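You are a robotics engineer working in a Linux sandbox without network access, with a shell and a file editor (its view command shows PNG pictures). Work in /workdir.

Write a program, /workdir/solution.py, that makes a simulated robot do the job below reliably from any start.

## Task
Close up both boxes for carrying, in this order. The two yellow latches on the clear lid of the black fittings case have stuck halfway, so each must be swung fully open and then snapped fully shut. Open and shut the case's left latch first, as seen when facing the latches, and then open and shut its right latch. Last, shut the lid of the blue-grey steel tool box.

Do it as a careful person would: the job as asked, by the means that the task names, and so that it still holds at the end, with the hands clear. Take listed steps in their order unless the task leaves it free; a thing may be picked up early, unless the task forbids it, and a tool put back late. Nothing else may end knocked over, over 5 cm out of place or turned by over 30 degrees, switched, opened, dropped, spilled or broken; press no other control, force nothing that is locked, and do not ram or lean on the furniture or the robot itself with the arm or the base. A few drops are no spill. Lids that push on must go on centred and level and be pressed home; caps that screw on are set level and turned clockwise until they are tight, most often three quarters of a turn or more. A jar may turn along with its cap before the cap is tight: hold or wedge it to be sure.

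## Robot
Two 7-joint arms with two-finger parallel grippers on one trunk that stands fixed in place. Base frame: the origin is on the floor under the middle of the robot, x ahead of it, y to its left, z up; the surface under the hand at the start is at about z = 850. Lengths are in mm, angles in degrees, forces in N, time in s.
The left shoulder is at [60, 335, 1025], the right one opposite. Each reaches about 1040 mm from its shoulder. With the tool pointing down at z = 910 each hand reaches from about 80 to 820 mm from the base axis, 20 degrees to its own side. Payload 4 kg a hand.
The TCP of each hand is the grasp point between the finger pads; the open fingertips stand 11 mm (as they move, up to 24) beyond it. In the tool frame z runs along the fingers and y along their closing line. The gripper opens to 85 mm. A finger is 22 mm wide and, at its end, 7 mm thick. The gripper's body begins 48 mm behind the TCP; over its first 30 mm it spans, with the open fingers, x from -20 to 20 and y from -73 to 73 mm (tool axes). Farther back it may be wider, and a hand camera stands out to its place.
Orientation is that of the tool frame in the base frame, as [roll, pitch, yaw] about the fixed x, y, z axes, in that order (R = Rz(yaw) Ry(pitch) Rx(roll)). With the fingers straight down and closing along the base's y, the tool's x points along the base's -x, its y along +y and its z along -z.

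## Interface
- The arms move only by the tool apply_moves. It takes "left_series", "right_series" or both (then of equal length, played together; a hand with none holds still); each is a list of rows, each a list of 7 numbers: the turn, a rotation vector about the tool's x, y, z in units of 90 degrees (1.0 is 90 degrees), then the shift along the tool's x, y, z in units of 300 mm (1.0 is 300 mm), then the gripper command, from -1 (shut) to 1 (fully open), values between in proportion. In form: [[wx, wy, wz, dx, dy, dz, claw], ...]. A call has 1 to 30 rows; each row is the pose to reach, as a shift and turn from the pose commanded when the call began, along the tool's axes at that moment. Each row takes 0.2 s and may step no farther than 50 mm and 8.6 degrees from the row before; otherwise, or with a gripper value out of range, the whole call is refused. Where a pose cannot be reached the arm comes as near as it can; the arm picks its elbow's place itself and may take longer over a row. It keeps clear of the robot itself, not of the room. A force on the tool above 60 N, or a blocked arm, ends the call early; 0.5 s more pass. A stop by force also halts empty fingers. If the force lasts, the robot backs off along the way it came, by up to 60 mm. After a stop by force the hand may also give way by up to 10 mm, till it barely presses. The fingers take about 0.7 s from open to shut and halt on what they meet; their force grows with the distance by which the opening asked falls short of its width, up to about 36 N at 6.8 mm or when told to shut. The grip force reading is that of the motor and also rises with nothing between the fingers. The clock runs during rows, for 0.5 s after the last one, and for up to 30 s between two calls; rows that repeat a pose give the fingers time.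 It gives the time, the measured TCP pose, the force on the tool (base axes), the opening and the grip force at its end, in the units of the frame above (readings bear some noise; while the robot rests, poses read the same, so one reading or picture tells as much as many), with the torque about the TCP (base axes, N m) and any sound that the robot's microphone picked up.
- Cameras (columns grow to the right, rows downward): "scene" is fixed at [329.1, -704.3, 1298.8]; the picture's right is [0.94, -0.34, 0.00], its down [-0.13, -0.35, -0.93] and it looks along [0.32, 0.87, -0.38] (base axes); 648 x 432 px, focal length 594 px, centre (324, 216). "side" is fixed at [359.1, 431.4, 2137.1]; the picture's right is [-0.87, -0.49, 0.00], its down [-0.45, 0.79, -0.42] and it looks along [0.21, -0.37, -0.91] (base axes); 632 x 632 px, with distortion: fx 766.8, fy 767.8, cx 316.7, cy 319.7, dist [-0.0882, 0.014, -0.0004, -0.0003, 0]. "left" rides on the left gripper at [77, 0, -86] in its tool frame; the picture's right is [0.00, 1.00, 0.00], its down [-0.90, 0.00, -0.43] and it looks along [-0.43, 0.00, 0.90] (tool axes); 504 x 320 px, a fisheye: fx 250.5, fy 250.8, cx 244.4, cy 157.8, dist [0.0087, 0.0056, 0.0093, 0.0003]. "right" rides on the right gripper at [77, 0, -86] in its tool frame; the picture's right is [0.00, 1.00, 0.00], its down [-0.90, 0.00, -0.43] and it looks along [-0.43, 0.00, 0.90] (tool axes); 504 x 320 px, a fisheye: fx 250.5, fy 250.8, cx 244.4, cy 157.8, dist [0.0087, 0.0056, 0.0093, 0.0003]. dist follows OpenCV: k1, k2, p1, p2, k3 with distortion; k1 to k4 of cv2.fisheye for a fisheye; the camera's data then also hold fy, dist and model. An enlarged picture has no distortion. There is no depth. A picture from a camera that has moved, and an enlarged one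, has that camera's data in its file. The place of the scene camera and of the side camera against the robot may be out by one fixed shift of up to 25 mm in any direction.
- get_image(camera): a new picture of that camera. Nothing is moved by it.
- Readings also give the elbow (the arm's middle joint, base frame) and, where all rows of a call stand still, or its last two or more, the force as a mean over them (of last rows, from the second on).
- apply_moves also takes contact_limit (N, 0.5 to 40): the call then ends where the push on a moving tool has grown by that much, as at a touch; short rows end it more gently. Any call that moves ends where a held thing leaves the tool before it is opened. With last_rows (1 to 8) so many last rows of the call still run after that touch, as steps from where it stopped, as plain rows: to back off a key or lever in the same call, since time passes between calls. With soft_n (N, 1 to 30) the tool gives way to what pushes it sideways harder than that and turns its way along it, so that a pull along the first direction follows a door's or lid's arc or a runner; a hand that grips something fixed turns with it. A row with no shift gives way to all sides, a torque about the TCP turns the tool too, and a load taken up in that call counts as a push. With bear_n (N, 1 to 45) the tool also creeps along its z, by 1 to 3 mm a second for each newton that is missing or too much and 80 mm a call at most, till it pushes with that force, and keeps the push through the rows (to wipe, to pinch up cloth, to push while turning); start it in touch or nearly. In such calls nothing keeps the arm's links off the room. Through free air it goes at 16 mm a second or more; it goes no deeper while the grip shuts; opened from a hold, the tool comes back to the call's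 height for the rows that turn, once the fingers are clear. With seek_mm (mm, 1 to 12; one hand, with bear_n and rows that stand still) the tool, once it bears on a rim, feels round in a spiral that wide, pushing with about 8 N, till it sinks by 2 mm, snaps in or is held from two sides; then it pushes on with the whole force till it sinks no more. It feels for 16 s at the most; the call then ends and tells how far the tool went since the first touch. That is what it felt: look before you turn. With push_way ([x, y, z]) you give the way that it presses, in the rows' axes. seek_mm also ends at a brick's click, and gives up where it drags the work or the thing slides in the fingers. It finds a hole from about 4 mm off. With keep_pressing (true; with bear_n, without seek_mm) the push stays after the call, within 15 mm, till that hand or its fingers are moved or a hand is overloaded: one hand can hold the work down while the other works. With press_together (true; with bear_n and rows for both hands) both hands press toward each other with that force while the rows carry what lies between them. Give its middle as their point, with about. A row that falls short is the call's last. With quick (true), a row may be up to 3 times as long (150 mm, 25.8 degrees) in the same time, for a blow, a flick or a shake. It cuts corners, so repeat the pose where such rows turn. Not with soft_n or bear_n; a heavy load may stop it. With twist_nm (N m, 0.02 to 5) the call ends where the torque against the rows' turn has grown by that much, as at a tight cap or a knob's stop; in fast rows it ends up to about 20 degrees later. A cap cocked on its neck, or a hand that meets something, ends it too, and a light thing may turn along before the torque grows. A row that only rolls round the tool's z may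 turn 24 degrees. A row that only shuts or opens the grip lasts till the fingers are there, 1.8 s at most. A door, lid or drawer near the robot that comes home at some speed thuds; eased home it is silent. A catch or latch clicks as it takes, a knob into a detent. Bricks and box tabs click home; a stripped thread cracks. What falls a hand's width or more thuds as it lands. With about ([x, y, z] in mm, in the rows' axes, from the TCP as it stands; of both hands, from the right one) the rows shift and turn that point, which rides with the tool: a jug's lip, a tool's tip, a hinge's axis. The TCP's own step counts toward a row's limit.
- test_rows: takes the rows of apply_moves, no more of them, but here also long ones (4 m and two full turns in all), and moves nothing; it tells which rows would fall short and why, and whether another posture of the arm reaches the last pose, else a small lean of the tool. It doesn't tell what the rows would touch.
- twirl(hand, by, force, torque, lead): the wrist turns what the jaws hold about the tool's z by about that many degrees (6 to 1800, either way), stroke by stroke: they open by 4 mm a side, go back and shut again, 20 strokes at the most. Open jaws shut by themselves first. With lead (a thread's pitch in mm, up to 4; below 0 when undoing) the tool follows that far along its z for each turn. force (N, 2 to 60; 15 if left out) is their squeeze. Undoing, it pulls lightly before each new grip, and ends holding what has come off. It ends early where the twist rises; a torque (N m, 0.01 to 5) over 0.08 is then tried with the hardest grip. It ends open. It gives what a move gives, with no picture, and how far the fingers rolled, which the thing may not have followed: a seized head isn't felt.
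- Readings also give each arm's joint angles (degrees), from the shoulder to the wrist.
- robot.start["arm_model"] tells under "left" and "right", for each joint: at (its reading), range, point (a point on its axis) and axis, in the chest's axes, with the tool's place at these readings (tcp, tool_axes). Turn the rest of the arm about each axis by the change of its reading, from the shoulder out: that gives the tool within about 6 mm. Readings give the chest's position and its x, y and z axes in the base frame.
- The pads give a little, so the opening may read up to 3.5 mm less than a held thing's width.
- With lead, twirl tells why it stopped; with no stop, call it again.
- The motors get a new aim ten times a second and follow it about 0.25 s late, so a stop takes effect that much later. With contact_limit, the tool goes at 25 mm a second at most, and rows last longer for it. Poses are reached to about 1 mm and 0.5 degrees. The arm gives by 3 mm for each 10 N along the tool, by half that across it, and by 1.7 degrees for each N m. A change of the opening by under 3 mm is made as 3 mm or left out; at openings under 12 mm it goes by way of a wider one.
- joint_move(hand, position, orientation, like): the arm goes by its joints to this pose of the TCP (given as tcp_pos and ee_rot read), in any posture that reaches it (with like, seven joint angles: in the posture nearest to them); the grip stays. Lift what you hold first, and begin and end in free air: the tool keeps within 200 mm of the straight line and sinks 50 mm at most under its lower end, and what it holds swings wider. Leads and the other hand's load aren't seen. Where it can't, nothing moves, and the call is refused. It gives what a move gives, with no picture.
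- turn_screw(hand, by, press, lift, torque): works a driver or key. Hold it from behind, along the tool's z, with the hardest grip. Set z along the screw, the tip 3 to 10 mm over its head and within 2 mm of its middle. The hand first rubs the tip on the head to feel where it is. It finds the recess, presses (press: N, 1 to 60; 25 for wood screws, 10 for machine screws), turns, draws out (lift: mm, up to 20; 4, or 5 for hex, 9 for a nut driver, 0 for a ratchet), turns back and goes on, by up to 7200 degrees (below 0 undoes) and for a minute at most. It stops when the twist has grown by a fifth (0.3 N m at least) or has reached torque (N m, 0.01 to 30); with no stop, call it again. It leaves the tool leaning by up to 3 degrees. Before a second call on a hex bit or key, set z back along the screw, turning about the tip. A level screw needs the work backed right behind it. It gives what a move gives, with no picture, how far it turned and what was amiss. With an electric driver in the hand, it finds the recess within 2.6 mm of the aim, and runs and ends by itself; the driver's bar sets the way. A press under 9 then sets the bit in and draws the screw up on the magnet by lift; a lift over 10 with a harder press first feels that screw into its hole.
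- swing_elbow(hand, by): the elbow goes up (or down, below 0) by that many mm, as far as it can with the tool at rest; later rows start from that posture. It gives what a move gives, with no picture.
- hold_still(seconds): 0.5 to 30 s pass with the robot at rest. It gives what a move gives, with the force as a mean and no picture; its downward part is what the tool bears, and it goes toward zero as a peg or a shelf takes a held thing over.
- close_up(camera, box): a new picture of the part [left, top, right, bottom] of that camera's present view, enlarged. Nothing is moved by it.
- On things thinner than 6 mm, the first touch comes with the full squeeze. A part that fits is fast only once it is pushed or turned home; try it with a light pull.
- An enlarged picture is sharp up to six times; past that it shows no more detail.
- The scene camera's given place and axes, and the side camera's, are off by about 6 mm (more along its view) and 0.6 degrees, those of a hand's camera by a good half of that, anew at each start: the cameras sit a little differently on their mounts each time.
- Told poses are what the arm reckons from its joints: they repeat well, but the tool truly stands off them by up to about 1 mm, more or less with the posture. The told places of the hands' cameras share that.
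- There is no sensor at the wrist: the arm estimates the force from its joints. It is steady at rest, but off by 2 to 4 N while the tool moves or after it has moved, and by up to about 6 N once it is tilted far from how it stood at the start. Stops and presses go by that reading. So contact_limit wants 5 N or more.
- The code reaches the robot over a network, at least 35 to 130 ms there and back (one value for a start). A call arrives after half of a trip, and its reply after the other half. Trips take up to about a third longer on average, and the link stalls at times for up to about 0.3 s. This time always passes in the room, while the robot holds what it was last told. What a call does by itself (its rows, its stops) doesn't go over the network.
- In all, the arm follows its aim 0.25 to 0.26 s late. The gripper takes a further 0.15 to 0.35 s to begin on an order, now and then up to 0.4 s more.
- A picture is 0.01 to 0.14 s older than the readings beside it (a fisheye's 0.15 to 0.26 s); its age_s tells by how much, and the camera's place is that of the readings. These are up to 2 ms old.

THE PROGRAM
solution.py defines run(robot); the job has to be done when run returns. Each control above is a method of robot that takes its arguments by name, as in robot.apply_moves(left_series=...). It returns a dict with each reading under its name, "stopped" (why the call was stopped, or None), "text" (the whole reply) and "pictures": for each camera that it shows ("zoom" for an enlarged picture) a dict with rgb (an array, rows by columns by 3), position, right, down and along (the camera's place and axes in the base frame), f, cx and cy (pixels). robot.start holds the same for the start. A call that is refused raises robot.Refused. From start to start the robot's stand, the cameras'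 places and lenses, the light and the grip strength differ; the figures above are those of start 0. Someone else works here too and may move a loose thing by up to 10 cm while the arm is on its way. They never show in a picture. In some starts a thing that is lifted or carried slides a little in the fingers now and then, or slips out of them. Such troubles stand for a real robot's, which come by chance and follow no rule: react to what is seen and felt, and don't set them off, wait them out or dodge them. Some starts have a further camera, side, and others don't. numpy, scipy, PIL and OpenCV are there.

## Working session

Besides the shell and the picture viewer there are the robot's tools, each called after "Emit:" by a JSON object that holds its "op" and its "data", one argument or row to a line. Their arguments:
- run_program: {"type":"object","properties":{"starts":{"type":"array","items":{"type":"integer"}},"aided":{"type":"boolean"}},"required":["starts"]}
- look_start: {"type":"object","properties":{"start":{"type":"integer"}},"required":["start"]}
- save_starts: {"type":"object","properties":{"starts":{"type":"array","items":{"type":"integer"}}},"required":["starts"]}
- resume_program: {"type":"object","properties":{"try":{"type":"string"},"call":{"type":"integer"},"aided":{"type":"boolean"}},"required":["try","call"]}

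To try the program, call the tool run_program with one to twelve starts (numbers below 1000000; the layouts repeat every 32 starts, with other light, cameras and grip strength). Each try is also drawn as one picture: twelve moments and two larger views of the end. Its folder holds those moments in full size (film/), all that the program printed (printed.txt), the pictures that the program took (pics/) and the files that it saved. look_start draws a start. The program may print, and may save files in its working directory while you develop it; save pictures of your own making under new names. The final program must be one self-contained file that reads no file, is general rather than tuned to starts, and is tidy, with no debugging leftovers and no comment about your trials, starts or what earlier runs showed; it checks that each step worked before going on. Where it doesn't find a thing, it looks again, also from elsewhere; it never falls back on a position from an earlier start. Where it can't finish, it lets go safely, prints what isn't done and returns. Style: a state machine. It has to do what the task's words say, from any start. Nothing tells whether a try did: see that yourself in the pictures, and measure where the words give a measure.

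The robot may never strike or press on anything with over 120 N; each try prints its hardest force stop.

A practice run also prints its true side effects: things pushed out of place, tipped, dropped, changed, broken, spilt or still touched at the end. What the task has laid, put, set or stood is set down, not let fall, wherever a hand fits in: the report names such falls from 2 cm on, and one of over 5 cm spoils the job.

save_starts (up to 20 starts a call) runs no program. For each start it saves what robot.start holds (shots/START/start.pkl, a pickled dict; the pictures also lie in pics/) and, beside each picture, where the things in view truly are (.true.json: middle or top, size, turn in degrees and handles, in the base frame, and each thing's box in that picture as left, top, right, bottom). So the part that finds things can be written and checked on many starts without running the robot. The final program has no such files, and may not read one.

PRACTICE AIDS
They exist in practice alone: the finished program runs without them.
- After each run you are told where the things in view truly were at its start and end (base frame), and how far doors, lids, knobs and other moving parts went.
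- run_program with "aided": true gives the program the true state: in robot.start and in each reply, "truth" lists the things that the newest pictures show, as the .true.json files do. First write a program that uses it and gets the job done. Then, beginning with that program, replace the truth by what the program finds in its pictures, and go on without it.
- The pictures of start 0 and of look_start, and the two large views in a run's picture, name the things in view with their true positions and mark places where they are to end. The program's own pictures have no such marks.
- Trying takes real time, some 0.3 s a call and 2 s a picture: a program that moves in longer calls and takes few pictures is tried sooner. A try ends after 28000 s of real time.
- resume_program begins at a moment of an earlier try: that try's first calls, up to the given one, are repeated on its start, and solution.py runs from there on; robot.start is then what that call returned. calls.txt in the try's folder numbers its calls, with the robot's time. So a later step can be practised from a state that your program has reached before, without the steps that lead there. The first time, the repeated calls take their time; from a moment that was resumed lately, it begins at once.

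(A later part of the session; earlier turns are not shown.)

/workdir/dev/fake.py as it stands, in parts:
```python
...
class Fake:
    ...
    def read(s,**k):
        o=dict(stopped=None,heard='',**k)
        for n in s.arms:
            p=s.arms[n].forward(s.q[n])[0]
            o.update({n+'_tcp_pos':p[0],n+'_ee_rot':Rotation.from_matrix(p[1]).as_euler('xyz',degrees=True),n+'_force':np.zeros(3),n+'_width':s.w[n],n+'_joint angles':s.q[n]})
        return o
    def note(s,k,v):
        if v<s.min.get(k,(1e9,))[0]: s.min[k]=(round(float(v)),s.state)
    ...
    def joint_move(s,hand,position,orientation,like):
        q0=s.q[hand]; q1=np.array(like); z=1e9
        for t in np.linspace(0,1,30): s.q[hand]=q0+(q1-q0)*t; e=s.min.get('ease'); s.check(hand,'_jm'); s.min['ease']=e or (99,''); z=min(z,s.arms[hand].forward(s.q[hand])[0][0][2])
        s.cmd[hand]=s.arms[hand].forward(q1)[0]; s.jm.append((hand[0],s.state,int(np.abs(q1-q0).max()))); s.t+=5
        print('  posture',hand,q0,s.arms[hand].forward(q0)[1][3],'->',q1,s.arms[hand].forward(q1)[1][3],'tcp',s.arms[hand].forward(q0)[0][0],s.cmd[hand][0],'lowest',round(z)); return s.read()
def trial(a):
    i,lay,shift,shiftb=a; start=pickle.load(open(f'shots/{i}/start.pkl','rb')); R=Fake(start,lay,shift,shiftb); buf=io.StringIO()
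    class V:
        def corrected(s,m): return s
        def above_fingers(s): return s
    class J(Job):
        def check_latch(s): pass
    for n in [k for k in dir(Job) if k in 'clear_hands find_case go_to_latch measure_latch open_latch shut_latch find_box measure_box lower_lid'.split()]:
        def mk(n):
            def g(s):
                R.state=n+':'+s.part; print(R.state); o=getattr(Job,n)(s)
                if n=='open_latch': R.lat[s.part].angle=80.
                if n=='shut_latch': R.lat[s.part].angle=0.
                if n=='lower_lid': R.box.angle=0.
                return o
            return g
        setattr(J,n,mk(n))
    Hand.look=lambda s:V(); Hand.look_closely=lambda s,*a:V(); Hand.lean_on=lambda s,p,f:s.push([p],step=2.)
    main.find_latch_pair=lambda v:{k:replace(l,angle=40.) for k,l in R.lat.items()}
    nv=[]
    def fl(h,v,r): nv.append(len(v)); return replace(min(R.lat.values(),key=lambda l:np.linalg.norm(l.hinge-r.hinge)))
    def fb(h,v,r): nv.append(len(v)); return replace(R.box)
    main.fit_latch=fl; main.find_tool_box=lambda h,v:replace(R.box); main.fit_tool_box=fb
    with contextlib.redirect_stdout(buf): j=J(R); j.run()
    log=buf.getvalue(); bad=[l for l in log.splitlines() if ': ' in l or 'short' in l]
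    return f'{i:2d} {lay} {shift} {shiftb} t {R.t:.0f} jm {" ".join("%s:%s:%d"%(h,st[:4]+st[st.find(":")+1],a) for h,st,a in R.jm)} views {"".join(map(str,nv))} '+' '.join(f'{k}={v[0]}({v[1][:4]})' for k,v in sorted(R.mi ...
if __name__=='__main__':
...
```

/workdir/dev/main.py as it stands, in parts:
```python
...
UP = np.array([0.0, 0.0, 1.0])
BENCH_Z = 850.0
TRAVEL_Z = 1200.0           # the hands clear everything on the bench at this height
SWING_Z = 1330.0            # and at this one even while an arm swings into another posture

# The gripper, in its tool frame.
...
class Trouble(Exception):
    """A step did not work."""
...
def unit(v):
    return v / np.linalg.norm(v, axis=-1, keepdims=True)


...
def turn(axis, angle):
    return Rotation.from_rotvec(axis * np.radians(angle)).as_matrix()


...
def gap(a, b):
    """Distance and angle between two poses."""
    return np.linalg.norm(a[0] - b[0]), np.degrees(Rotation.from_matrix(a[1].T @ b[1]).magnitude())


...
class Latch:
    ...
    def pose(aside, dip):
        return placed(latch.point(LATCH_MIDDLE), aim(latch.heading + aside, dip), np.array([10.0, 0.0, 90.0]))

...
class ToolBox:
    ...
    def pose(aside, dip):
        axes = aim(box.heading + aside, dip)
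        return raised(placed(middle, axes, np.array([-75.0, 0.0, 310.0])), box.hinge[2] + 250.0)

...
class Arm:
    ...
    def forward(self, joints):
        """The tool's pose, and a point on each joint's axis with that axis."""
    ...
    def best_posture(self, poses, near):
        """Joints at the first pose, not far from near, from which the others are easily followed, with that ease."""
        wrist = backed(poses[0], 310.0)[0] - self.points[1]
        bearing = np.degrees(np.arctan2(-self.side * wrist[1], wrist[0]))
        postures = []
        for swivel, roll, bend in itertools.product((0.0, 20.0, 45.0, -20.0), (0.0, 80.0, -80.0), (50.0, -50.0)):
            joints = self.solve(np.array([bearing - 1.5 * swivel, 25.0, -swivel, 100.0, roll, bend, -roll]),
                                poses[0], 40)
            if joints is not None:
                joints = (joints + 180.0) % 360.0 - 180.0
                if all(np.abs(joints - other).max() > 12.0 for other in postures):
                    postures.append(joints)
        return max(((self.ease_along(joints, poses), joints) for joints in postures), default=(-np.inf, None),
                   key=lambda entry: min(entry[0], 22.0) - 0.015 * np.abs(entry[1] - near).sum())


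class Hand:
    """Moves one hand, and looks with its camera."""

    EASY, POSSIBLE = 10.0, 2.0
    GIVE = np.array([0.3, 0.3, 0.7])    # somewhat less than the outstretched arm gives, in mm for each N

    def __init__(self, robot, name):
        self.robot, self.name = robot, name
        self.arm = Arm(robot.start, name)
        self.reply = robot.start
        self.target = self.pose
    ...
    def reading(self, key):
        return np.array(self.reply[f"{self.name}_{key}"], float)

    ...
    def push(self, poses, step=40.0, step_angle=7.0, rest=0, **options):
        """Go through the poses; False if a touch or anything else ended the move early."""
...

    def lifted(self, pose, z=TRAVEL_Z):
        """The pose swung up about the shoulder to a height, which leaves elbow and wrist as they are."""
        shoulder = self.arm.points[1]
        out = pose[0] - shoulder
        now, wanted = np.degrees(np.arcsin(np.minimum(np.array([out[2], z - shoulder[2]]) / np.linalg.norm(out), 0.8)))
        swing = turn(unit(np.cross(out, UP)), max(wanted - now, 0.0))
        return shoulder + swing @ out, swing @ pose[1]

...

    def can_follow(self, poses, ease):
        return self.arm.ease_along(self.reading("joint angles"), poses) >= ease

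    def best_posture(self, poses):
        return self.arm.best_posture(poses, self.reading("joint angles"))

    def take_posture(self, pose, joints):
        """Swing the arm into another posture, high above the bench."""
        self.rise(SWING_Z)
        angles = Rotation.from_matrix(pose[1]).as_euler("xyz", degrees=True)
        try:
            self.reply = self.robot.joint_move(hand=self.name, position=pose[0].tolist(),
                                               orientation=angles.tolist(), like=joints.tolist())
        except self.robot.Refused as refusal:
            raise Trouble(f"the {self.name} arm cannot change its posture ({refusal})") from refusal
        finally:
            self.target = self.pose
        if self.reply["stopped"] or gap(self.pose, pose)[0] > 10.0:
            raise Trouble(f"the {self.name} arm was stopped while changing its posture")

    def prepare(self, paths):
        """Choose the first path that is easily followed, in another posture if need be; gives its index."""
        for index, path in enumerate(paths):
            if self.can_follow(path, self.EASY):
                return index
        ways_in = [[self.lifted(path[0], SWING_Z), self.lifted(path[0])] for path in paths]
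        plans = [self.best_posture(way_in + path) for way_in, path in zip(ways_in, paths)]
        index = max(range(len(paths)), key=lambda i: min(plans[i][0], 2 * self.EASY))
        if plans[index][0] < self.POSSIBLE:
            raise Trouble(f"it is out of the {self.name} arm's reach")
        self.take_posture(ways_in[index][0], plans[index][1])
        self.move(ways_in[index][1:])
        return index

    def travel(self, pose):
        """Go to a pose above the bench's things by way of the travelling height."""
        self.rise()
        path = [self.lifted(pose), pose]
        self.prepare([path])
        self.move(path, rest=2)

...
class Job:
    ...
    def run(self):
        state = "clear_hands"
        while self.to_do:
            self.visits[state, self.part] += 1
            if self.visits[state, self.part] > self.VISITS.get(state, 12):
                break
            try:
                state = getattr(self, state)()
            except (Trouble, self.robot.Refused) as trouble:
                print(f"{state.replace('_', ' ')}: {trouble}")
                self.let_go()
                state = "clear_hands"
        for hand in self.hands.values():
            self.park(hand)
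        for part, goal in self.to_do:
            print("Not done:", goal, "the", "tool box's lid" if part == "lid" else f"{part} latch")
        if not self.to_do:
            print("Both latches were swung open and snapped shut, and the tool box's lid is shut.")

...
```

Emit:
{"op": "run_program", "data": {
  "starts": [2,9],
  "aided": true
}}

```text
start 2: the program ran to its end; ended at 415 s after 183 calls; force stops 1, the hardest at 60 N; side effects: none; picture: runs/022_start2/film.png
truly, at the start (base frame, mm): left case latch middle [538.0, -46.0, 919.0], turned to 40.0 degrees (shut 0.0, open 80.0); right case latch middle [536.0, -349.0, 919.0], turned to 40.0 degrees (shut 0.0, open 80.0); tool box lid middle [674.0, 310.0, 1018.0], turned to 105.0 degrees (shut 0.0, open 105.0); 22x18 mm reducing cross middle [607.0, -309.0, 891.0], turned -126.0 degrees; cardboard strip middle [524.0, -92.0, 851.0], turned -77.0 degrees; 18x22x22 mm reducing tee middle [619.0, -248.0, 865.0], turned -103.0 degrees; 22x18 mm reducing cross middle [603.0, -319.0, 868.0], turned -52.0 degrees; 22x15x22 mm reducing tee middle [617.0, -135.0, 884.0], turned -69.0 degrees; 22 mm equal cross middle [603.0, -388.0, 889.0], turned -73.0 degrees; 22x15x22 mm reducing tee middle [589.0, -68.0, 893.0], turned -128.0 degrees; 22 mm straight coupling middle [664.0, -270.0, 885.0], turned -90.0 degrees; 15x22x15 mm reducing tee middle [621.0, -144.0, 864.0], turned -93.0 degrees; 22x18x22 mm reducing tee middle [608.0, 0.0, 889.0], turned -169.0 degrees; 15x18x22 mm reducing tee middle [597.0, -91.0, 866.0], turned 96.0 degrees; 22x18 mm reducing cross middle [609.0, -390.0, 865.0], turned -43.0 degrees; 18 mm straight coupling middle [589.0, 13.0, 863.0],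 turned -161.0 degrees
truly, at the end (base frame, mm): left case latch middle [545.0, -47.0, 913.0], turned to -0.0 degrees (shut 0.0, open 80.0); right case latch middle [543.0, -348.0, 913.0], turned to -0.0 degrees (shut 0.0, open 80.0); tool box lid middle [678.0, 177.0, 918.0], turned to -0.0 degrees (shut 0.0, open 105.0); crimp button middle [656.0, 460.0, 926.0], slid to -0.0 (shut 0.0, open 3.0); 22 mm equal cross middle [604.0, -389.0, 889.0], turned -74.0 degrees; stop end middle [513.0, 421.0, 873.0], turned -10.0 degrees; stop end middle [516.0, 383.0, 873.0], turned 30.0 degrees; 22x18 mm reducing cross middle [607.0, -309.0, 890.0], turned -125.0 degrees; pipe stub middle [515.0, 590.0, 913.0], turned -135.0 degrees; stop end middle [516.0, 459.0, 873.0], turned -50.0 degrees; right crimper jaw middle [710.0, 492.0, 938.0], slid to 0.0 (shut 0.0, open 15.0); stop end middle [513.0, 497.0, 873.0], turned -90.0 degrees; stop end tray middle [515.0, 440.0, 858.0], turned -88.0 degrees; 22x18 mm reducing cross middle [609.0, -390.0, 865.0], turned -43.0 degrees; 22x18 mm reducing cross middle [604.0, -319.0, 867.0], turned -52.0 degrees; 22x15 mm pipe reducer middle [701.0, -419.0, 886.0], turned -169.0 degrees
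truly, parts that move: left case latch turns from 0 (shut) to 80 (open) degrees: 40 at the start, -0 to 80 on the way, -0 at the end; right case latch turns from 0 (shut) to 80 (open) degrees: 40 at the start, -0 to 80 on the way, -0 at the end; tool box lid turns from 0 (shut) to 105 (open) degrees: 105 at the start, -0 to 105 on the way, -0 at the end; crimp button slides from 0 (shut) to 3 (open) mm: -0 at the start, -0 to -0 on the way, -0 at the end; right crimper jaw slides from 0 (shut) to 15 (open) mm: 0 at the start, 0 to 0 on the way, 0 at the end; crimper power switch turns from 0 (shut) to 60 (open) degrees: 0 at the start, 0 to 0 on the way, 0 at the end; left crimper jaw slides from 0 (shut) to 15 (open) mm: 0 at the start, 0 to 0 on the way, 0 at the end; case lid turns from 0 (shut) to 186 (open) degrees: -0 at the start, -0 to -0 on the way, -0 at the end
9] off [ 4.3 -0.9 20.8] F [ 0.  -1.6 -3.2] w 0.0
     push l t245 [ 656.3 -225.9 1219.4] off [-3.   5.4 19.4] F [ 0.7 -3.3 -2.5] w 0.0
measure_latch right t 250.1
   fit_latch right 4 [ 549.4 -348.3  924.6] hd 9.9 ang 0.2 ERR [ 1.4 -0.3 -0.4] true -0.0 mount [-0.2 -4.7  6.5] rough off [ 0.2 -0.   0.9] cpu 10
find_box lid t 258.3
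     uneasy right t271 [157.  32. 155. 130.  29.  18. -59.] elbow [-138. -226. 1382.] -8
     posture right [ 444.9 -391.8 1330. ] [157.  32. 155. 130.  29.  18. -59.] [-70. -18. -19.  88. -50.  80.  63.]
     uneasy right t273 [165.  52. 166. 130.  29.  17. -60.] elbow [-256. -229. 1284.] -31
measure_box lid t 291.8
   fit_tool_box left 3 [676.5 281.7 918.2] hd 1.5 ang 105.0 ERR [-0.5  0.7  1.2] true 105.0 mount [-1.2 -0.2 -2.6] rough off [ 0.5  0.2 -6. ] cpu 2
lower_lid lid t 304.4
     posture left [ 516.5  377.  1330. ] [ -95.   54. -112.  103.   21.   46.   33.] [-35.  10.  15. 109. -97.  98.  44.]
lower lid: the left arm cannot change its posture (it found no way there; nothing moved)
clear_hands lid t 309.8
find_box lid t 309.8
     posture left [ 397.9  298.7 1330. ] [-111.   56. -136.  103.   19.   45.   36.] [-65. -41. -12. 107. -59.  71.  49.]
find box: the left arm cannot change its posture (it found no way there; nothing moved)
clear_hands lid t 309.8
find_box lid t 309.8
     posture left [ 445.3   94.3 1330. ] [-111.   56. -136.  103.   19.   45.   36.] [ 58. -10.  -3.  93.  53.  64. -74.]
measure_box lid t 321.3
   fit_tool_box left 3 [676.1 281.5 918.4] hd 1.3 ang 104.9 ERR [-0.9  0.5  1.4] true 105.0 mount [-1.5  0.4 -3.1] rough off [0.8 4.9 0.9] cpu 2
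lower_lid lid t 336.7
   fit_tool_box left 4 [675.8 281.9 916.8] hd 1.4 ang 104.8 ERR [-1.2  0.9 -0.2] true 105.0 mount [-1.1  1.1 -2.4] rough off [ 0.3 -0.4  1.5] cpu 3
     push l t361 [ 623.5  345.8 1009.3] off [-0.7  0.7  1.7] F [ 2.2 -2.2  0.3] w 7.9
     push l t369 [627.6 185.4 961. ] off [ 0.4 -0.9 -1.3] F [ 4.8 -2.7 -2.3] w 7.9
     push l t378 [627.5 182.8 956.7] off [0.1 1.6 8.2] F [-1.9 -0.3 11.5] w 7.9
     push l t380 [627.4 182.7 956.7] off [0.  1.5 8.2] F [ 0.1  0.4 -1.5] w 21.6
measure_box lid t 381.6
     posture left [ 425.   167.3 1330. ] [  70.  -11.   35.   96. -144.  -59.  136.] [  70.   -5.    1.   93.   66.   90. -101.]
   fit_tool_box left 3 [675.5 280.  919.8] hd 1.7 ang -0.3 ERR [-1.5 -2.   2.8] true -0.0 mount [-1.1  0.9 -2.3] rough off [ 0.3  2.  -2.9] cpu 2
Both latches were swung open and snapped shut, and the tool box's lid is shut.

start 9: the program ran to its end; ended at 474 s after 203 calls; force stops 0; side effects: none; picture: runs/022_start9/film.png
truly, at the start (base frame, mm): left case latch middle [588.0, -46.0, 919.0], turned to 40.0 degrees (shut 0.0, open 80.0); right case latch middle [586.0, -349.0, 919.0], turned to 40.0 degrees (shut 0.0, open 80.0); tool box lid middle [724.0, 310.0, 1018.0], turned to 105.0 degrees (shut 0.0, open 105.0); 22x18x22 mm reducing tee middle [658.0, 0.0, 889.0], turned -169.0 degrees; 18 mm straight coupling middle [639.0, 13.0, 863.0], turned -161.0 degrees; pliers middle [686.0, 157.0, 862.0], turned 2.0 degrees; marker pen middle [680.0, 110.0, 863.0], turned 2.0 degrees; 22x15x22 mm reducing tee middle [639.0, -68.0, 893.0], turned -128.0 degrees; 22 mm equal tee middle [647.0, -37.0, 871.0], turned -88.0 degrees; stop end middle [566.0, 383.0, 873.0], turned 30.0 degrees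; cardboard strip middle [574.0, -92.0, 851.0], turned -77.0 degrees; steel tool box middle [730.0, 180.0, 883.0], turned -88.0 degrees; 22x15x18 mm reducing tee middle [681.0, -62.0, 878.0], turned -90.0 degrees; stop end middle [563.0, 421.0, 873.0], turned -10.0 degrees; 18 mm equal elbow middle [731.0, 10.0, 881.0], turned -1.0 degrees; adjustable spanner middle [710.0, 235.0, 862.0], turned 1.0 degrees
truly, at the end (base frame, mm): left case latch middle [594.0, -48.0, 913.0], turned to -0.0 degrees (shut 0.0, open 80.0); right case latch middle [593.0, -349.0, 913.0], turned to -0.0 degrees (shut 0.0, open 80.0); tool box lid middle [729.0, 176.0, 918.0], turned to -0.0 degrees (shut 0.0, open 105.0); stop end middle [563.0, 421.0, 873.0], turned -10.0 degrees; stop end middle [566.0, 383.0, 873.0], turned 30.0 degrees; crimp button middle [706.0, 460.0, 926.0], slid to -0.0 (shut 0.0, open 3.0); 22 mm equal cross middle [654.0, -389.0, 889.0], turned -74.0 degrees; pipe stub middle [565.0, 590.0, 913.0], turned -135.0 degrees; stop end middle [566.0, 459.0, 873.0], turned -50.0 degrees; stop end middle [563.0, 497.0, 873.0], turned -90.0 degrees; 22x18 mm reducing cross middle [657.0, -309.0, 890.0], turned -125.0 degrees; stop end tray middle [565.0, 440.0, 858.0], turned -88.0 degrees; pipe stub middle [565.0, 630.0, 913.0], turned -120.0 degrees; 22x18 mm reducing cross middle [660.0, -391.0, 865.0], turned -43.0 degrees; right crimper jaw middle [760.0, 492.0, 938.0], slid to 0.0 (shut 0.0, open 15.0); 22x18 mm reducing cross middle [654.0, -319.0, 867.0], turned -52.0 degrees
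truly, parts that move: left case latch turns from 0 (shut) to 80 (open) degrees: 40 at the start, -0 to 80 on the way, -0 at the end; right case latch turns from 0 (shut) to 80 (open) degrees: 40 at the start, -0 to 80 on the way, -0 at the end; tool box lid turns from 0 (shut) to 105 (open) degrees: 105 at the start, -0 to 105 on the way, -0 at the end; crimp button slides from 0 (shut) to 3 (open) mm: -0 at the start, -0 to -0 on the way, -0 at the end; right crimper jaw slides from 0 (shut) to 15 (open) mm: 0 at the start, 0 to 0 on the way, 0 at the end; crimper power switch turns from 0 (shut) to 60 (open) degrees: 0 at the start, 0 to 0 on the way, 0 at the end; left crimper jaw slides from 0 (shut) to 15 (open) mm: 0 at the start, 0 to 0 on the way, 0 at the end; case lid turns from 0 (shut) to 186 (open) degrees: -0 at the start, -0 to -0 on the way, -0 at the end
19.3] w 0.0
measure_latch right t 313.2
   fit_latch right 4 [ 597.3 -348.9  924.7] hd 10.2 ang 0.2 ERR [-0.7  0.1 -0.3] true -0.0 mount [0.  0.4 2.6] rough off [-0.1  0.2  0.5] cpu 7
find_box lid t 323.8
     posture right [ 444.9 -391.8 1330. ] [139.  27. 144. 124.   4.  16. -34.] [-70. -17. -19.  88. -50.  80.  63.]
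     uneasy right t335 [154.  42. 163. 123.   3.  16. -33.] elbow [-188. -192. 1336.] -18
parking: the right arm cannot change its posture (it found no way there; nothing moved)
measure_box lid t 337.1
   fit_tool_box left 3 [727.6 279.6 918.4] hd 1.9 ang 105.6 ERR [ 0.6 -1.4  1.4] true 105.0 mount [2.8 0.1 1.8] rough off [-0.1  8.9 -1.5] cpu 2
lower_lid lid t 349.9
     posture left [ 573.7  376.7 1330. ] [-103.   18.  -90.  101.  -34.   45.   69.] [-52.  15. -13. 101. -96.  85.  41.]
lower lid: the left arm cannot change its posture (it found no way there; nothing moved)
clear_hands lid t 355.8
find_box lid t 355.8
     posture right [ 444.9 -391.8 1330. ] [154.  42. 163. 123.   3.  16. -33.] [-70. -17. -19.  88. -50.  80.  63.]
     posture left [ 398.5  298.8 1330. ] [-138.   27. -128.  102.  -32.   44.   67.] [-66. -41. -12. 107. -59.  72.  49.]
find box: the left arm cannot change its posture (it found no way there; nothing moved)
clear_hands lid t 373.7
find_box lid t 373.7
     posture left [ 445.6   94.1 1330. ] [-138.   27. -128.  102.  -32.   44.   67.] [ 57. -10.  -3.  92.  53.  64. -74.]
measure_box lid t 387.8
   fit_tool_box left 3 [726.9 281.3 918.1] hd 1.6 ang 104.9 ERR [-0.1  0.3  1.1] true 105.0 mount [2.3 0.7 1.7] rough off [0.2 1.7 0.9] cpu 2
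lower_lid lid t 401.0
   fit_tool_box left 4 [726.8 280.6 916.2] hd 1.5 ang 104.8 ERR [-0.2 -0.4 -0.8] true 105.0 mount [2.8 1.3 2.3] rough off [0.1 0.8 1.9] cpu 3
     push l t426 [ 673.9  344.5 1008.4] off [ 0.3 -1.5 -0.3] F [0.8 1.7 1.4] w 8.1
     push l t434 [678.  185.1 960.8] off [-0.4  0.2 -0.8] F [-2.3  3.2 -4.2] w 8.1
   [apply_moves 440.7]  | thud
     push l t443 [678.3 181.9 955.3] off [-0.2  2.1  7.4] F [-5.5  5.7  6.8] w 8.1
     push l t446 [678.3 181.9 955.2] off [-0.2  2.1  7.3] F [ 0.  -0.1  0.1] w 22.3
measure_box lid t 447.0
   fit_tool_box left 3 [727.7 278.9 918.4] hd 1.7 ang 0.0 ERR [ 0.7 -2.1  1.4] true -0.0 mount [2.8 1.2 2.5] rough off [-1.   1.7 -2.2] cpu 2
     posture left [ 444.3  391.8 1330. ] [ -83.   60. -113.   94.   34.   51.   26.] [-84. -19. -25.  88. -55.  85.  68.]
Both latches were swung open and snapped shut, and the tool box's lid is shut.
```

```bash
cd /workdir; sed -n '1,/^find_box/p' runs/022_start2/printed.txt | cut -c1-170; echo; sed -n '1,/^find_box/p' runs/022_start9/printed.txt | grep -v '     push' | cut -c1-170
```

```text
clear_hands left t 0
find_case left t 1.1
     posture right [ 392.6 -241.4 1330. ] [-64.  -5. -69.  80.  -6.  95. 174.] [ 75. -30.   9. 101.  55.  78. -64.]
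     uneasy right t9 [  8. -28.  -1.  81.  -4.  95. 170.] elbow [-134. -361. 1397.] -7
go_to_latch left t 24.6
measure_latch left t 29.0
   fit_latch right 4 [550.6 -48.5 925.1] hd -10.7 ang 39.1 ERR [ 0.6 -0.5  0.1] true 40.0 mount [-0.4 -4.5  6.4] rough off [-4.8  3.3 -0.1] cpu 4
open_latch left t 38.8
     posture right [ 417.4  -91.6 1330. ] [  68.   40.   18.   75.   28.   75. -108.] [  50.  -13.  -16.  104.   66.   61. -108.]
     push r t60 [514.4 -43.1 914.5] off [ 1.9 -1.8 -0.1] F [-1.4  0.9 -1.5] w 56.4
     push r t65 [513.2 -41.2 914.3] off [ 1.7 -1.  -0.2] F [ 0.4  1.7 -2.4] w 40.1
     push r t68 [517.3 -41.9 946.3] off [0.2 0.3 0.1] F [-1.6  1.5 -2. ] w 40.1
measure_latch left t 71.9
   fit_latch right 4 [550.8 -48.8 925. ] hd -10.7 ang 79.3 ERR [ 0.8 -0.8 -0. ] true 79.8 mount [-0.2 -4.7  6.8] rough off [-0.2  0.3  0.1] cpu 7
shut_latch left t 82.6
     push l t101 [673.5 -43.4 952.4] off [ 0.1 -0.1  3.5] F [-2.3 -0.3  2.7] w 0.0
     push l t102 [673.3 -43.2 952.2] off [ 2.1 -1.2  8.3] F [ 1.2 -4.3  5.5] w 0.0
     push l t103 [673.1 -43.2 952.1] off [ 3.1 -1.2 13.2] F [ 0.9 -3.2 10.8] w 0.0
     push l t104 [673.1 -43.  952.1] off [ 4.4 -1.4 17.2] F [ 3.3 -3.1 17. ] w 0.0
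     push l t104 [673.1 -43.  952.1] off [ 5.  -1.9 16.8] F [ 3.4 -3.2 16.9] w 0.0
     push l t105 [673.1 -43.  952.1] off [ 5.5 -2.2 16.6] F [ 6.5 -4.7 15.2] w 0.0
     push r t112 [518.6 -42.6 919.4] off [-1.5  0.4  2.5] F [-5.   1.4  4.7] w 0.0
     push r t113 [518.9 -42.7 919.2] off [-1.9  0.5  4.2] F [-6.7  1.3  7. ] w 0.0
   [apply_moves 114.0]  | click
     push r t114 [520.8 -42.9 917.4] off [-0.6  0.4  4.3] F [-5.7  1.3  6.1] w 0.0
     push l t123 [ 500.6  401.2 1237.7] off [ 0.6  1.2 -2.3] F [-0.3 -0.1 -0.4] w 0.0
measure_latch left t 122.9
   fit_latch right 4 [550.7 -48.8 923.8] hd -10.6 ang 0.2 ERR [ 0.7 -0.8 -1.2] true -0.0 mount [-0.2 -4.4  6.5] rough off [ 0.1 -0.   1.2] cpu 10
go_to_latch right t 132.8
measure_latch right t 150.8
     posture right [ 332.4 -353.2 1330. ] [ 98. -40.  75. 125.  62.  48. -43.] [-77. -39.  13. 139. -88.  91. 111.]
     uneasy right t154 [ 58. -53.   2. 123.  67.  60. -49.] elbow [-115. -616. 1279.] -3
measure latch: the right arm cannot change its posture (it found no way there; nothing moved)
clear_hands right t 154.0
find_case right t 154.0
     posture right [ 392.6 -241.4 1330. ] [ 58. -53.   2. 123.  67.  60. -49.] [ 75. -30.   9. 101.  55.  78. -64.]
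go_to_latch right t 158.7
measure_latch right t 164.1
   fit_latch right 4 [ 549.  -348.1  924.8] hd 9.8 ang 38.8 ERR [ 1.  -1.1 -0.2] true 39.5 mount [-0.2 -4.7  6.6] rough off [0.9 1.8 0.2] cpu 6
open_latch right t 172.8
     push r t191 [ 512.3 -353.8  915.8] off [-0.7  0.5  0.1] F [-1.9  4.7 -1.4] w 40.1
     push r t195 [ 517.  -353.4  943.5] off [-1.   0.1 -2. ] F [-1.6  1.4 -3.7] w 40.1
measure_latch right t 198.7
   fit_latch right 4 [ 549.6 -348.3  925.5] hd 9.9 ang 79.4 ERR [ 1.6 -0.3  0.5] true 80.0 mount [-0.3 -4.9  6.6] rough off [-0.6  0.2 -0.6] cpu 5
shut_latch right t 208.7
     push l t226 [ 671.9 -242.9  952.3] off [-0.6 -0.9  2.9] F [ 0.4 -0.6  0.7] w 0.0
     push l t227 [ 671.8 -242.8  952.2] off [ 1.1 -1.1  7.8] F [ 0.1 -0.7  4.8] w 0.0
     push l t228 [ 671.6 -242.7  952. ] off [ 2.8 -1.2 12.6] F [ 1.7 -0.2  8.6] w 0.0
     push l t228 [ 671.4 -242.5  951.9] off [ 4.1 -1.4 17.5] F [ 2.9 -0.8 12.6] w 0.0
     push l t229 [ 671.3 -242.6  952.1] off [ 5.1 -1.8 21.5] F [ 6.3 -0.5 14.4] w 0.0
     push r t237 [ 516.8 -354.2  919.4] off [-2.1 -0.5  2. ] F [-4.5 -0.5  3.3] w 0.0
     push r t237 [ 516.9 -354.1  919.3] off [-2.6 -0.5  3.8] F [-6.5 -1.7  7.4] w 0.0
     push r t238 [ 517.1 -354.   919.2] off [-3.1 -0.6  5.5] F [-8.9 -2.1 12.6] w 0.0
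     push r t239 [ 517.4 -354.   918.9] off [-3.4 -0.7  7.1] F [-11.8  -2.7  17.3] w 0.0
   [apply_moves 239.9] stopped in row 1 (right hand): the force on the tool passed its limit at 60 N (the readings are from after the | click
     push l t244 [ 675.6 -243.5  987.9] off [ 4.3 -0.9 20.8] F [ 0.  -1.6 -3.2] w 0.0
     push l t245 [ 656.3 -225.9 1219.4] off [-3.   5.4 19.4] F [ 0.7 -3.3 -2.5] w 0.0
measure_latch right t 250.1
   fit_latch right 4 [ 549.4 -348.3  924.6] hd 9.9 ang 0.2 ERR [ 1.4 -0.3 -0.4] true -0.0 mount [-0.2 -4.7  6.5] rough off [ 0.2 -0.   0.9] cpu 10
find_box lid t 258.3

clear_hands left t 0
find_case left t 1.0
     posture right [ 392.5 -241.4 1330. ] [-42.  12. -71.  76.  12. 100. 153.] [ 75. -30.   9. 101.  55.  78. -64.]
     uneasy right t9 [  2. -24.  -2.  77.  -6. 100. 173.] elbow [-115. -342. 1407.] -3
go_to_latch left t 24.7
measure_latch left t 29.3
     posture right [ 447.4  -80.2 1330. ] [ 64.  27.  28.  93.  15.  45. -59.] [  48.   -9.  -16.  103.   71.   59. -111.]
   fit_latch right 4 [598.7 -48.5 925. ] hd -10.6 ang 39.5 ERR [-1.3 -0.5  0. ] true 40.0 mount [-0.1  0.6  2.6] rough off [ 2.3  2.7 -0. ] cpu 3
open_latch left t 47.6
measure_latch left t 70.2
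   fit_latch right 4 [598.1 -49.5 925. ] hd -10.4 ang 79.6 ERR [-0.9 -0.5 -0. ] true 79.8 mount [0.2 0.4 3.2] rough off [0.6 1.  0. ] cpu 10
shut_latch left t 80.6
   [apply_moves 118.8]  | click
measure_latch left t 128.2
   fit_latch right 4 [597.9 -49.5 924.6] hd -10.4 ang 0.2 ERR [-1.1 -0.5 -0.4] true -0.0 mount [0.3 0.7 2.8] rough off [0.3 0.  0.4] cpu 10
go_to_latch right t 137.8
measure_latch right t 156.1
   fit_latch right 4 [ 597.3 -348.9  925.6] hd 10.1 ang 38.7 ERR [-0.7 -0.9  0.6] true 39.5 mount [0.1 0.5 2.9] rough off [ 2.5  1.9 -0.6] cpu 5
open_latch right t 165.0
     posture right [ 452.1 -351.7 1330. ] [ 148.  -10.  159.  116.  164.  -28. -146.] [-62. -28. -17. 101. -53.  64.  61.]
     uneasy right t175 [116.  34. 175. 115. 110. -68. -99.] elbow [ -27. -107. 1371.] -0
open latch: the right arm cannot change its posture (it found no way there; nothing moved)
clear_hands right t 175.0
find_case right t 175.0
     posture right [ 392.5 -241.4 1330. ] [116.  34. 175. 115. 110. -68. -99.] [ 75. -30.   9. 101.  55.  78. -64.]
go_to_latch right t 190.5
measure_latch right t 196.2
   fit_latch right 4 [ 597.3 -348.8  925.8] hd 10.1 ang 38.7 ERR [-0.7 -0.8  0.8] true 39.5 mount [0.  0.4 2.8] rough off [-0.4  1.4 -0.8] cpu 4
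open_latch right t 205.0
     posture right [ 452.  -351.7 1330. ] [ 144.   -9.  154.  117.  169.  -27. -153.] [-60. -28. -17. 101. -52.  63.  59.]
     uneasy right t214 [ 113.   36.  175.  116.  110.  -70. -100.] elbow [ -21.  -93. 1364.] -0
     uneasy right t254 [  4.  54.  14.  34.  -4. 118.  16.] elbow [ 402. -312. 1269.] -1
measure_latch right t 253.5
   fit_latch right 4 [ 597.2 -348.7  925.2] hd 10.1 ang 79.9 ERR [-0.8 -0.7  0.2] true 80.0 mount [0.  0.3 2.9] rough off [ 0.1 -0.1  0.7] cpu 9
shut_latch right t 266.1
   [apply_moves 302.9]  | click
measure_latch right t 313.2
   fit_latch right 4 [ 597.3 -348.9  924.7] hd 10.2 ang 0.2 ERR [-0.7  0.1 -0.3] true -0.0 mount [0.  0.4 2.6] rough off [-0.1  0.2  0.5] cpu 7
find_box lid t 323.8
```

```bash
cd /workdir; python3 - <<'E'
s=open('dev/main.py').read()
s=s.replace('''SWING_Z = 1330.0            # and at this one even while an arm swings into another posture
''','')
s=s.replace("                joints = (joints + 180.0) % 360.0 - 180.0\n","                joints[4:] = (joints[4:] + 180.0) % 360.0 - 180.0\n")
s=s.replace('''

class Hand:''','''
    def waypoints(self, start, goal):
        """Joints on the direct way between two postures, so close together that the tool goes nearly straight."""
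        parts = np.linspace(0.0, 1.0, 5)[:, None]
        track = np.array([self.forward(joints)[0][0] for joints in start + (goal - start) * parts])
        if np.linalg.norm(track - track[0] - (track[-1] - track[0]) * parts, axis=1).max() < 40.0:
            return [goal]
        return self.waypoints(start, (start + goal) / 2) + self.waypoints((start + goal) / 2, goal)

    def route(self, start, goal):
        """Waypoints to another posture. The joints turn while the upper arm is upright, which keeps the hand high."""
        stops = [start, *(np.array([q[0], 0.0, q[2], 70.0, *q[4:]]) for q in (start, goal)), goal]
        return [joints for leg in zip(stops, stops[1:]) for joints in self.waypoints(*leg)]


class Hand:''')
a=s.index('    def lifted(self'); b=s.index('    def can_follow')
s=s[:a]+'''    def lifted(self, pose):
        """The pose swung up about the shoulder to the travelling height, which leaves elbow and wrist as they are."""
        shoulder = self.arm.points[1]
        out = pose[0] - shoulder
        now, wanted = np.degrees(np.arcsin(np.array([out[2], TRAVEL_Z - shoulder[2]]) / np.linalg.norm(out)))
        swing = turn(unit(np.cross(out, UP)), max(wanted - now, 0.0))
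        return shoulder + swing @ out, swing @ pose[1]

    def rise(self):
        if self.target[0][2] < TRAVEL_Z - 20.0:
            self.push([self.lifted(self.target)])
            self.target = self.pose

'''+s[b:]
a=s.index('    def take_posture'); b=s.index('    def travel(self, pose)')
s=s[:a]+'''    def take_posture(self, pose, joints):
        """Swing the arm into another posture, high above the bench."""
        self.rise()
        route = self.arm.route(self.reading("joint angles"), joints)
        for like in route:
            at, axes = pose if like is route[-1] else self.arm.forward(like)[0]
            angles = Rotation.from_matrix(axes).as_euler("xyz", degrees=True)
            self.reply = self.robot.joint_move(hand=self.name, position=at.tolist(),
                                               orientation=angles.tolist(), like=like.tolist())
            self.target = self.pose
            if self.reply["stopped"] or gap(self.pose, (at, axes))[0] > 15.0:
                raise Trouble(f"the {self.name} arm was stopped while changing its posture")

    def prepare(self, paths):
        """Choose the first path that is easily followed, in another posture if need be; gives its index."""
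        for index, path in enumerate(paths):
            if self.can_follow(path, self.EASY):
                return index
        plans = [self.best_posture([self.lifted(path[0]), *path]) for path in paths]
        index = max(range(len(paths)), key=lambda i: min(plans[i][0], 2 * self.EASY))
        if plans[index][0] < self.POSSIBLE:
            raise Trouble(f"it is out of the {self.name} arm's reach")
        self.take_posture(self.lifted(paths[index][0]), plans[index][1])
        return index

'''+s[b:]
s=s.replace('''        for hand in self.hands.values():
            hand.rise()
        return "find_box"''','''        for hand in self.hands.values():
            if hand.target[0][2] < BENCH_Z + 250.0:
                hand.rise()
        return "find_box"''')
open('dev/main.py','w').write(s)
f=open('dev/fake.py').read()
f=f.replace("s.jm.append((hand[0],s.state,int(np.abs(q1-q0).max()))); s.t+=5","s.jm.append((hand[0],s.state)); s.t+=2; s.note('z_jm',z)")
f=f.replace('''{" ".join("%s:%s:%d"%(h,st[:4]+st[st.find(":")+1],a) for h,st,a in R.jm)}''','''{" ".join("%s:%s:%d"%(h,st[:4]+st[st.find(":")+1],a) for (h,st),a in Counter(R.jm).items())}''')
open('dev/fake.py','w').write(f)
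E
time OMP_NUM_THREADS=1 python3 dev/fake.py all 32
```

```text
 0 (650, 2) (0, 0) (0, 0) t 236 jm r:findl:3 r:measl:3 r:shutl:3 l:lowel:4 views 444444343 arms=22(shut) arms_jm=191(shut) case=41(shut) ease=3(meas) lid=29(lowe) lid_jm=82(lowe) z_jm=1200(lowe)
 1 (650, -48) (0, 0) (0, 0) t 232 jm r:findl:4 r:measl:3 l:lowel:4 views 444444343 arms=22(shut) arms_jm=308(meas) case=29(shut) ease=7(meas) lid=29(lowe) lid_jm=74(lowe) z_jm=1187(lowe)
 2 (550, -48) (0, 0) (0, 0) t 264 jm r:findl:3 r:openl:3 r:go_tr:5 r:findl:4 l:lowel:6 l:measl:9 views 444444343 arms=22(shut) arms_jm=228(open) case=41(shut) ease=5(find) lid=29(lowe) lid_jm=74(lowe) z_jm=1180(find)
        fell short right [ 373. -249. 1200.] [-53.   6. -75.  80.   6.  95. 159.]
 3 (600, -98) (0, 0) (0, 0) t 269 jm l:findl:4 r:findl:4 r:openl:5 r:go_tr:5 l:shutr:6 r:findl:4 l:findl:3 l:measl:7 views 244444343 arms=23(shut) arms_jm=136(shut) case=29(shut) ease=5(find) lid=29(lowe) lid_jm=117(find) z_jm=1054(open)
        fell short right [ 515. -129. 1091.] [  60.    2.   39.  125.  151.   -7. -150.]
 4 (600, -48) (0, 0) (0, 0) t 249 jm r:go_tr:5 r:measr:4 r:findl:4 l:measl:5 views 444444343 arms=22(shut) arms_jm=241(go_t) case=41(shut) ease=2(meas) lid=29(lowe) lid_jm=270(meas) z_jm=1187(meas)
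 5 (650, 2) (0, 0) (0, 0) t 237 jm r:findl:3 r:measl:3 r:shutl:3 l:lowel:4 views 444444343 arms=22(shut) arms_jm=190(shut) case=41(shut) ease=2(open) lid=29(lowe) lid_jm=82(lowe) z_jm=1200(lowe)
 6 (650, -48) (0, 0) (0, 0) t 238 jm r:findl:3 r:measl:3 l:measl:3 l:lowel:5 views 444444343 arms=22(shut) arms_jm=303(meas) case=41(shut) ease=7(meas) lid=29(lowe) lid_jm=74(lowe) z_jm=1187(lowe)
 7 (550, -48) (0, 0) (0, 0) t 238 jm r:findl:3 r:openl:3 r:go_tr:5 r:findl:4 views 444444343 arms=22(shut) arms_jm=231(open) case=41(shut) ease=5(find) lid=29(lowe) lid_jm=298(go_t) z_jm=1200(find)
 8 (600, -98) (0, 0) (0, 0) t 257 jm r:go_tr:5 l:shutr:6 r:findl:4 l:findl:3 l:measl:7 views 444444343 arms=23(shut) arms_jm=136(shut) case=29(shut) ease=6(find) lid=29(lowe) lid_jm=117(find) z_jm=1200(meas)
 9 (600, -48) (0, 0) (0, 0) t 228 jm r:findl:3 r:openr:3 l:lowel:4 views 444444343 arms=22(shut) arms_jm=423(find) case=41(shut) ease=2(open) lid=29(lowe) lid_jm=71(lowe) z_jm=1184(find)
        fell short right [ 583. -349. 1000.] [  9.  56.  33.  37. -17. 116.  22.]
10 (650, 2) (0, 0) (0, 0) t 226 jm l:findl:3 r:openl:3 l:lowel:5 views 444442343 arms=22(shut) arms_jm=190(open) case=41(shut) ease=5(meas) lid=29(lowe) lid_jm=74(lowe) z_jm=1187(lowe)
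11 (650, -48) (0, 0) (0, 0) t 229 jm r:findl:3 r:measl:3 l:lowel:4 views 444444343 arms=22(shut) arms_jm=308(meas) case=29(shut) ease=7(meas) lid=29(lowe) lid_jm=74(lowe) z_jm=1187(lowe)
12 (550, -48) (0, 0) (0, 0) t 267 jm r:findl:3 r:openl:3 r:go_tr:5 r:findl:4 l:lowel:8 l:measl:9 views 444444343 arms=22(shut) arms_jm=225(go_t) case=41(shut) ease=5(find) lid=29(lowe) lid_jm=71(lowe) z_jm=1186(find)
13 (600, -98) (0, 0) (0, 0) t 257 jm r:go_tr:5 l:shutr:6 r:findl:4 l:findl:3 l:measl:7 views 444444343 arms=23(shut) arms_jm=136(shut) case=29(shut) ease=6(find) lid=29(lowe) lid_jm=117(find) z_jm=1200(meas)
14 (600, -48) (0, 0) (0, 0) t 223 jm r:findl:3 r:openr:3 views 444444343 arms=22(shut) arms_jm=399(find) case=41(shut) ease=2(open) lid=29(lowe) lid_jm=474(find) z_jm=1200(find)
        fell short right [ 583. -349. 1000.] [  9.  56.  33.  37. -17. 116.  22.]
15 (650, 2) (0, 0) (0, 0) t 221 jm r:openl:3 l:lowel:4 views 444442343 arms=22(shut) arms_jm=190(open) case=41(shut) ease=4(meas) lid=29(lowe) lid_jm=74(lowe) z_jm=1187(lowe)
16 (650, -48) (0, 0) (0, 0) t 233 jm r:findl:4 r:measl:3 l:lowel:4 views 444444343 arms=22(shut) arms_jm=308(meas) case=29(shut) ease=2(find) lid=29(lowe) lid_jm=74(lowe) z_jm=1187(lowe)
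17 (550, -48) (0, 0) (0, 0) t 237 jm r:findl:3 r:openl:3 r:go_tr:5 r:findl:4 views 444444343 arms=22(shut) arms_jm=228(open) case=41(shut) ease=4(find) lid=29(lowe) lid_jm=298(go_t) z_jm=1200(find)
18 (600, -98) (0, 0) (0, 0) t 257 jm r:go_tr:5 l:shutr:6 r:findl:4 l:findl:3 l:measl:7 views 444444343 arms=23(shut) arms_jm=136(shut) case=29(shut) ease=6(find) lid=29(lowe) lid_jm=117(find) z_jm=1200(meas)
19 (600, -48) (0, 0) (0, 0) t 240 jm r:go_tr:5 r:measr:4 r:findl:4 views 444444343 arms=22(shut) arms_jm=242(go_t) case=41(shut) ease=2(meas) lid=29(lowe) lid_jm=294(go_t) z_jm=1200(find)
20 (650, 2) (0, 0) (0, 0) t 238 jm r:findl:3 r:measl:3 r:shutl:3 l:lowel:5 views 444444343 arms=22(shut) arms_jm=190(shut) case=41(shut) ease=3(meas) lid=29(lowe) lid_jm=74(lowe) z_jm=1187(lowe)
21 (650, -48) (0, 0) (0, 0) t 230 jm r:findl:3 r:measl:3 l:lowel:4 views 444444343 arms=22(shut) arms_jm=302(meas) case=41(shut) ease=3(meas) lid=29(lowe) lid_jm=71(lowe) z_jm=1200(lowe)
22 (550, -48) (0, 0) (0, 0) t 232 jm r:findl:3 r:openl:3 r:go_tr:5 r:findl:4 views 444444343 arms=22(shut) arms_jm=230(open) case=41(shut) ease=0(find) lid=29(lowe) lid_jm=298(go_t) z_jm=1200(find)
23 (600, -98) (0, 0) (0, 0) t 257 jm r:go_tr:5 l:shutr:6 r:findl:4 l:findl:3 l:measl:7 views 444444343 arms=23(shut) arms_jm=136(shut) case=29(shut) ease=6(find) lid=29(lowe) lid_jm=117(find) z_jm=1200(meas)
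24 (600, -48) (0, 0) (0, 0) t 221 jm r:openr:3 views 444444343 arms=22(shut) arms_jm=482(open) case=41(shut) ease=2(open) lid=29(lowe) lid_jm=574(open) z_jm=1200(open)
        fell short right [ 583. -349. 1000.] [  9.  56.  33.  37. -17. 116.  22.]
25 (650, 2) (0, 0) (0, 0) t 244 jm r:findl:4 r:measl:3 r:shutl:3 l:lowel:6 views 444444343 arms=22(shut) arms_jm=190(shut) case=41(shut) ease=3(meas) lid=29(lowe) lid_jm=74(lowe) z_jm=1187(lowe)
26 (650, -48) (0, 0) (0, 0) t 232 jm r:findl:4 r:measl:3 l:lowel:4 views 444444343 arms=22(shut) arms_jm=303(meas) case=41(shut) ease=2(find) lid=29(lowe) lid_jm=71(lowe) z_jm=1200(lowe)
27 (550, -48) (0, 0) (0, 0) t 256 jm r:go_tr:5 r:findl:4 l:lowel:6 l:measl:9 views 444444343 arms=22(shut) arms_jm=219(go_t) case=41(shut) ease=2(find) lid=29(lowe) lid_jm=74(lowe) z_jm=1187(lowe)
28 (600, -98) (0, 0) (0, 0) t 256 jm r:findl:3 r:openl:5 r:go_tr:5 r:findl:4 l:lowel:4 l:measl:7 views 244444343 arms=23(shut) arms_jm=267(go_t) case=29(shut) ease=4(meas) lid=29(lowe) lid_jm=74(lowe) z_jm=1054(open)
        fell short right [ 516. -129. 1091.] [  60.    2.   39.  125.  151.   -7. -150.]
29 (600, -48) (0, 0) (0, 0) t 234 jm r:findl:4 r:openr:3 l:lowel:6 views 444444343 arms=22(shut) arms_jm=427(find) case=41(shut) ease=1(open) lid=29(lowe) lid_jm=74(lowe) z_jm=1187(lowe)
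        fell short right [ 583. -349. 1000.] [  9.  56.  33.  37. -17. 116.  22.]
30 (650, 2) (0, 0) (0, 0) t 236 jm r:findl:3 r:measl:3 r:shutl:3 l:lowel:4 views 444444343 arms=22(shut) arms_jm=190(shut) case=41(shut) ease=3(meas) lid=29(lowe) lid_jm=82(lowe) z_jm=1200(lowe)
31 (650, -48) (0, 0) (0, 0) t 225 jm r:findl:4 r:measl:3 views 444444343 arms=22(shut) arms_jm=308(meas) case=29(shut) ease=7(meas) lid=36(lowe) lid_jm=334(meas) z_jm=1195(find)
real	2m9.675s
user	4m13.825s
sys	0m0.216s
```

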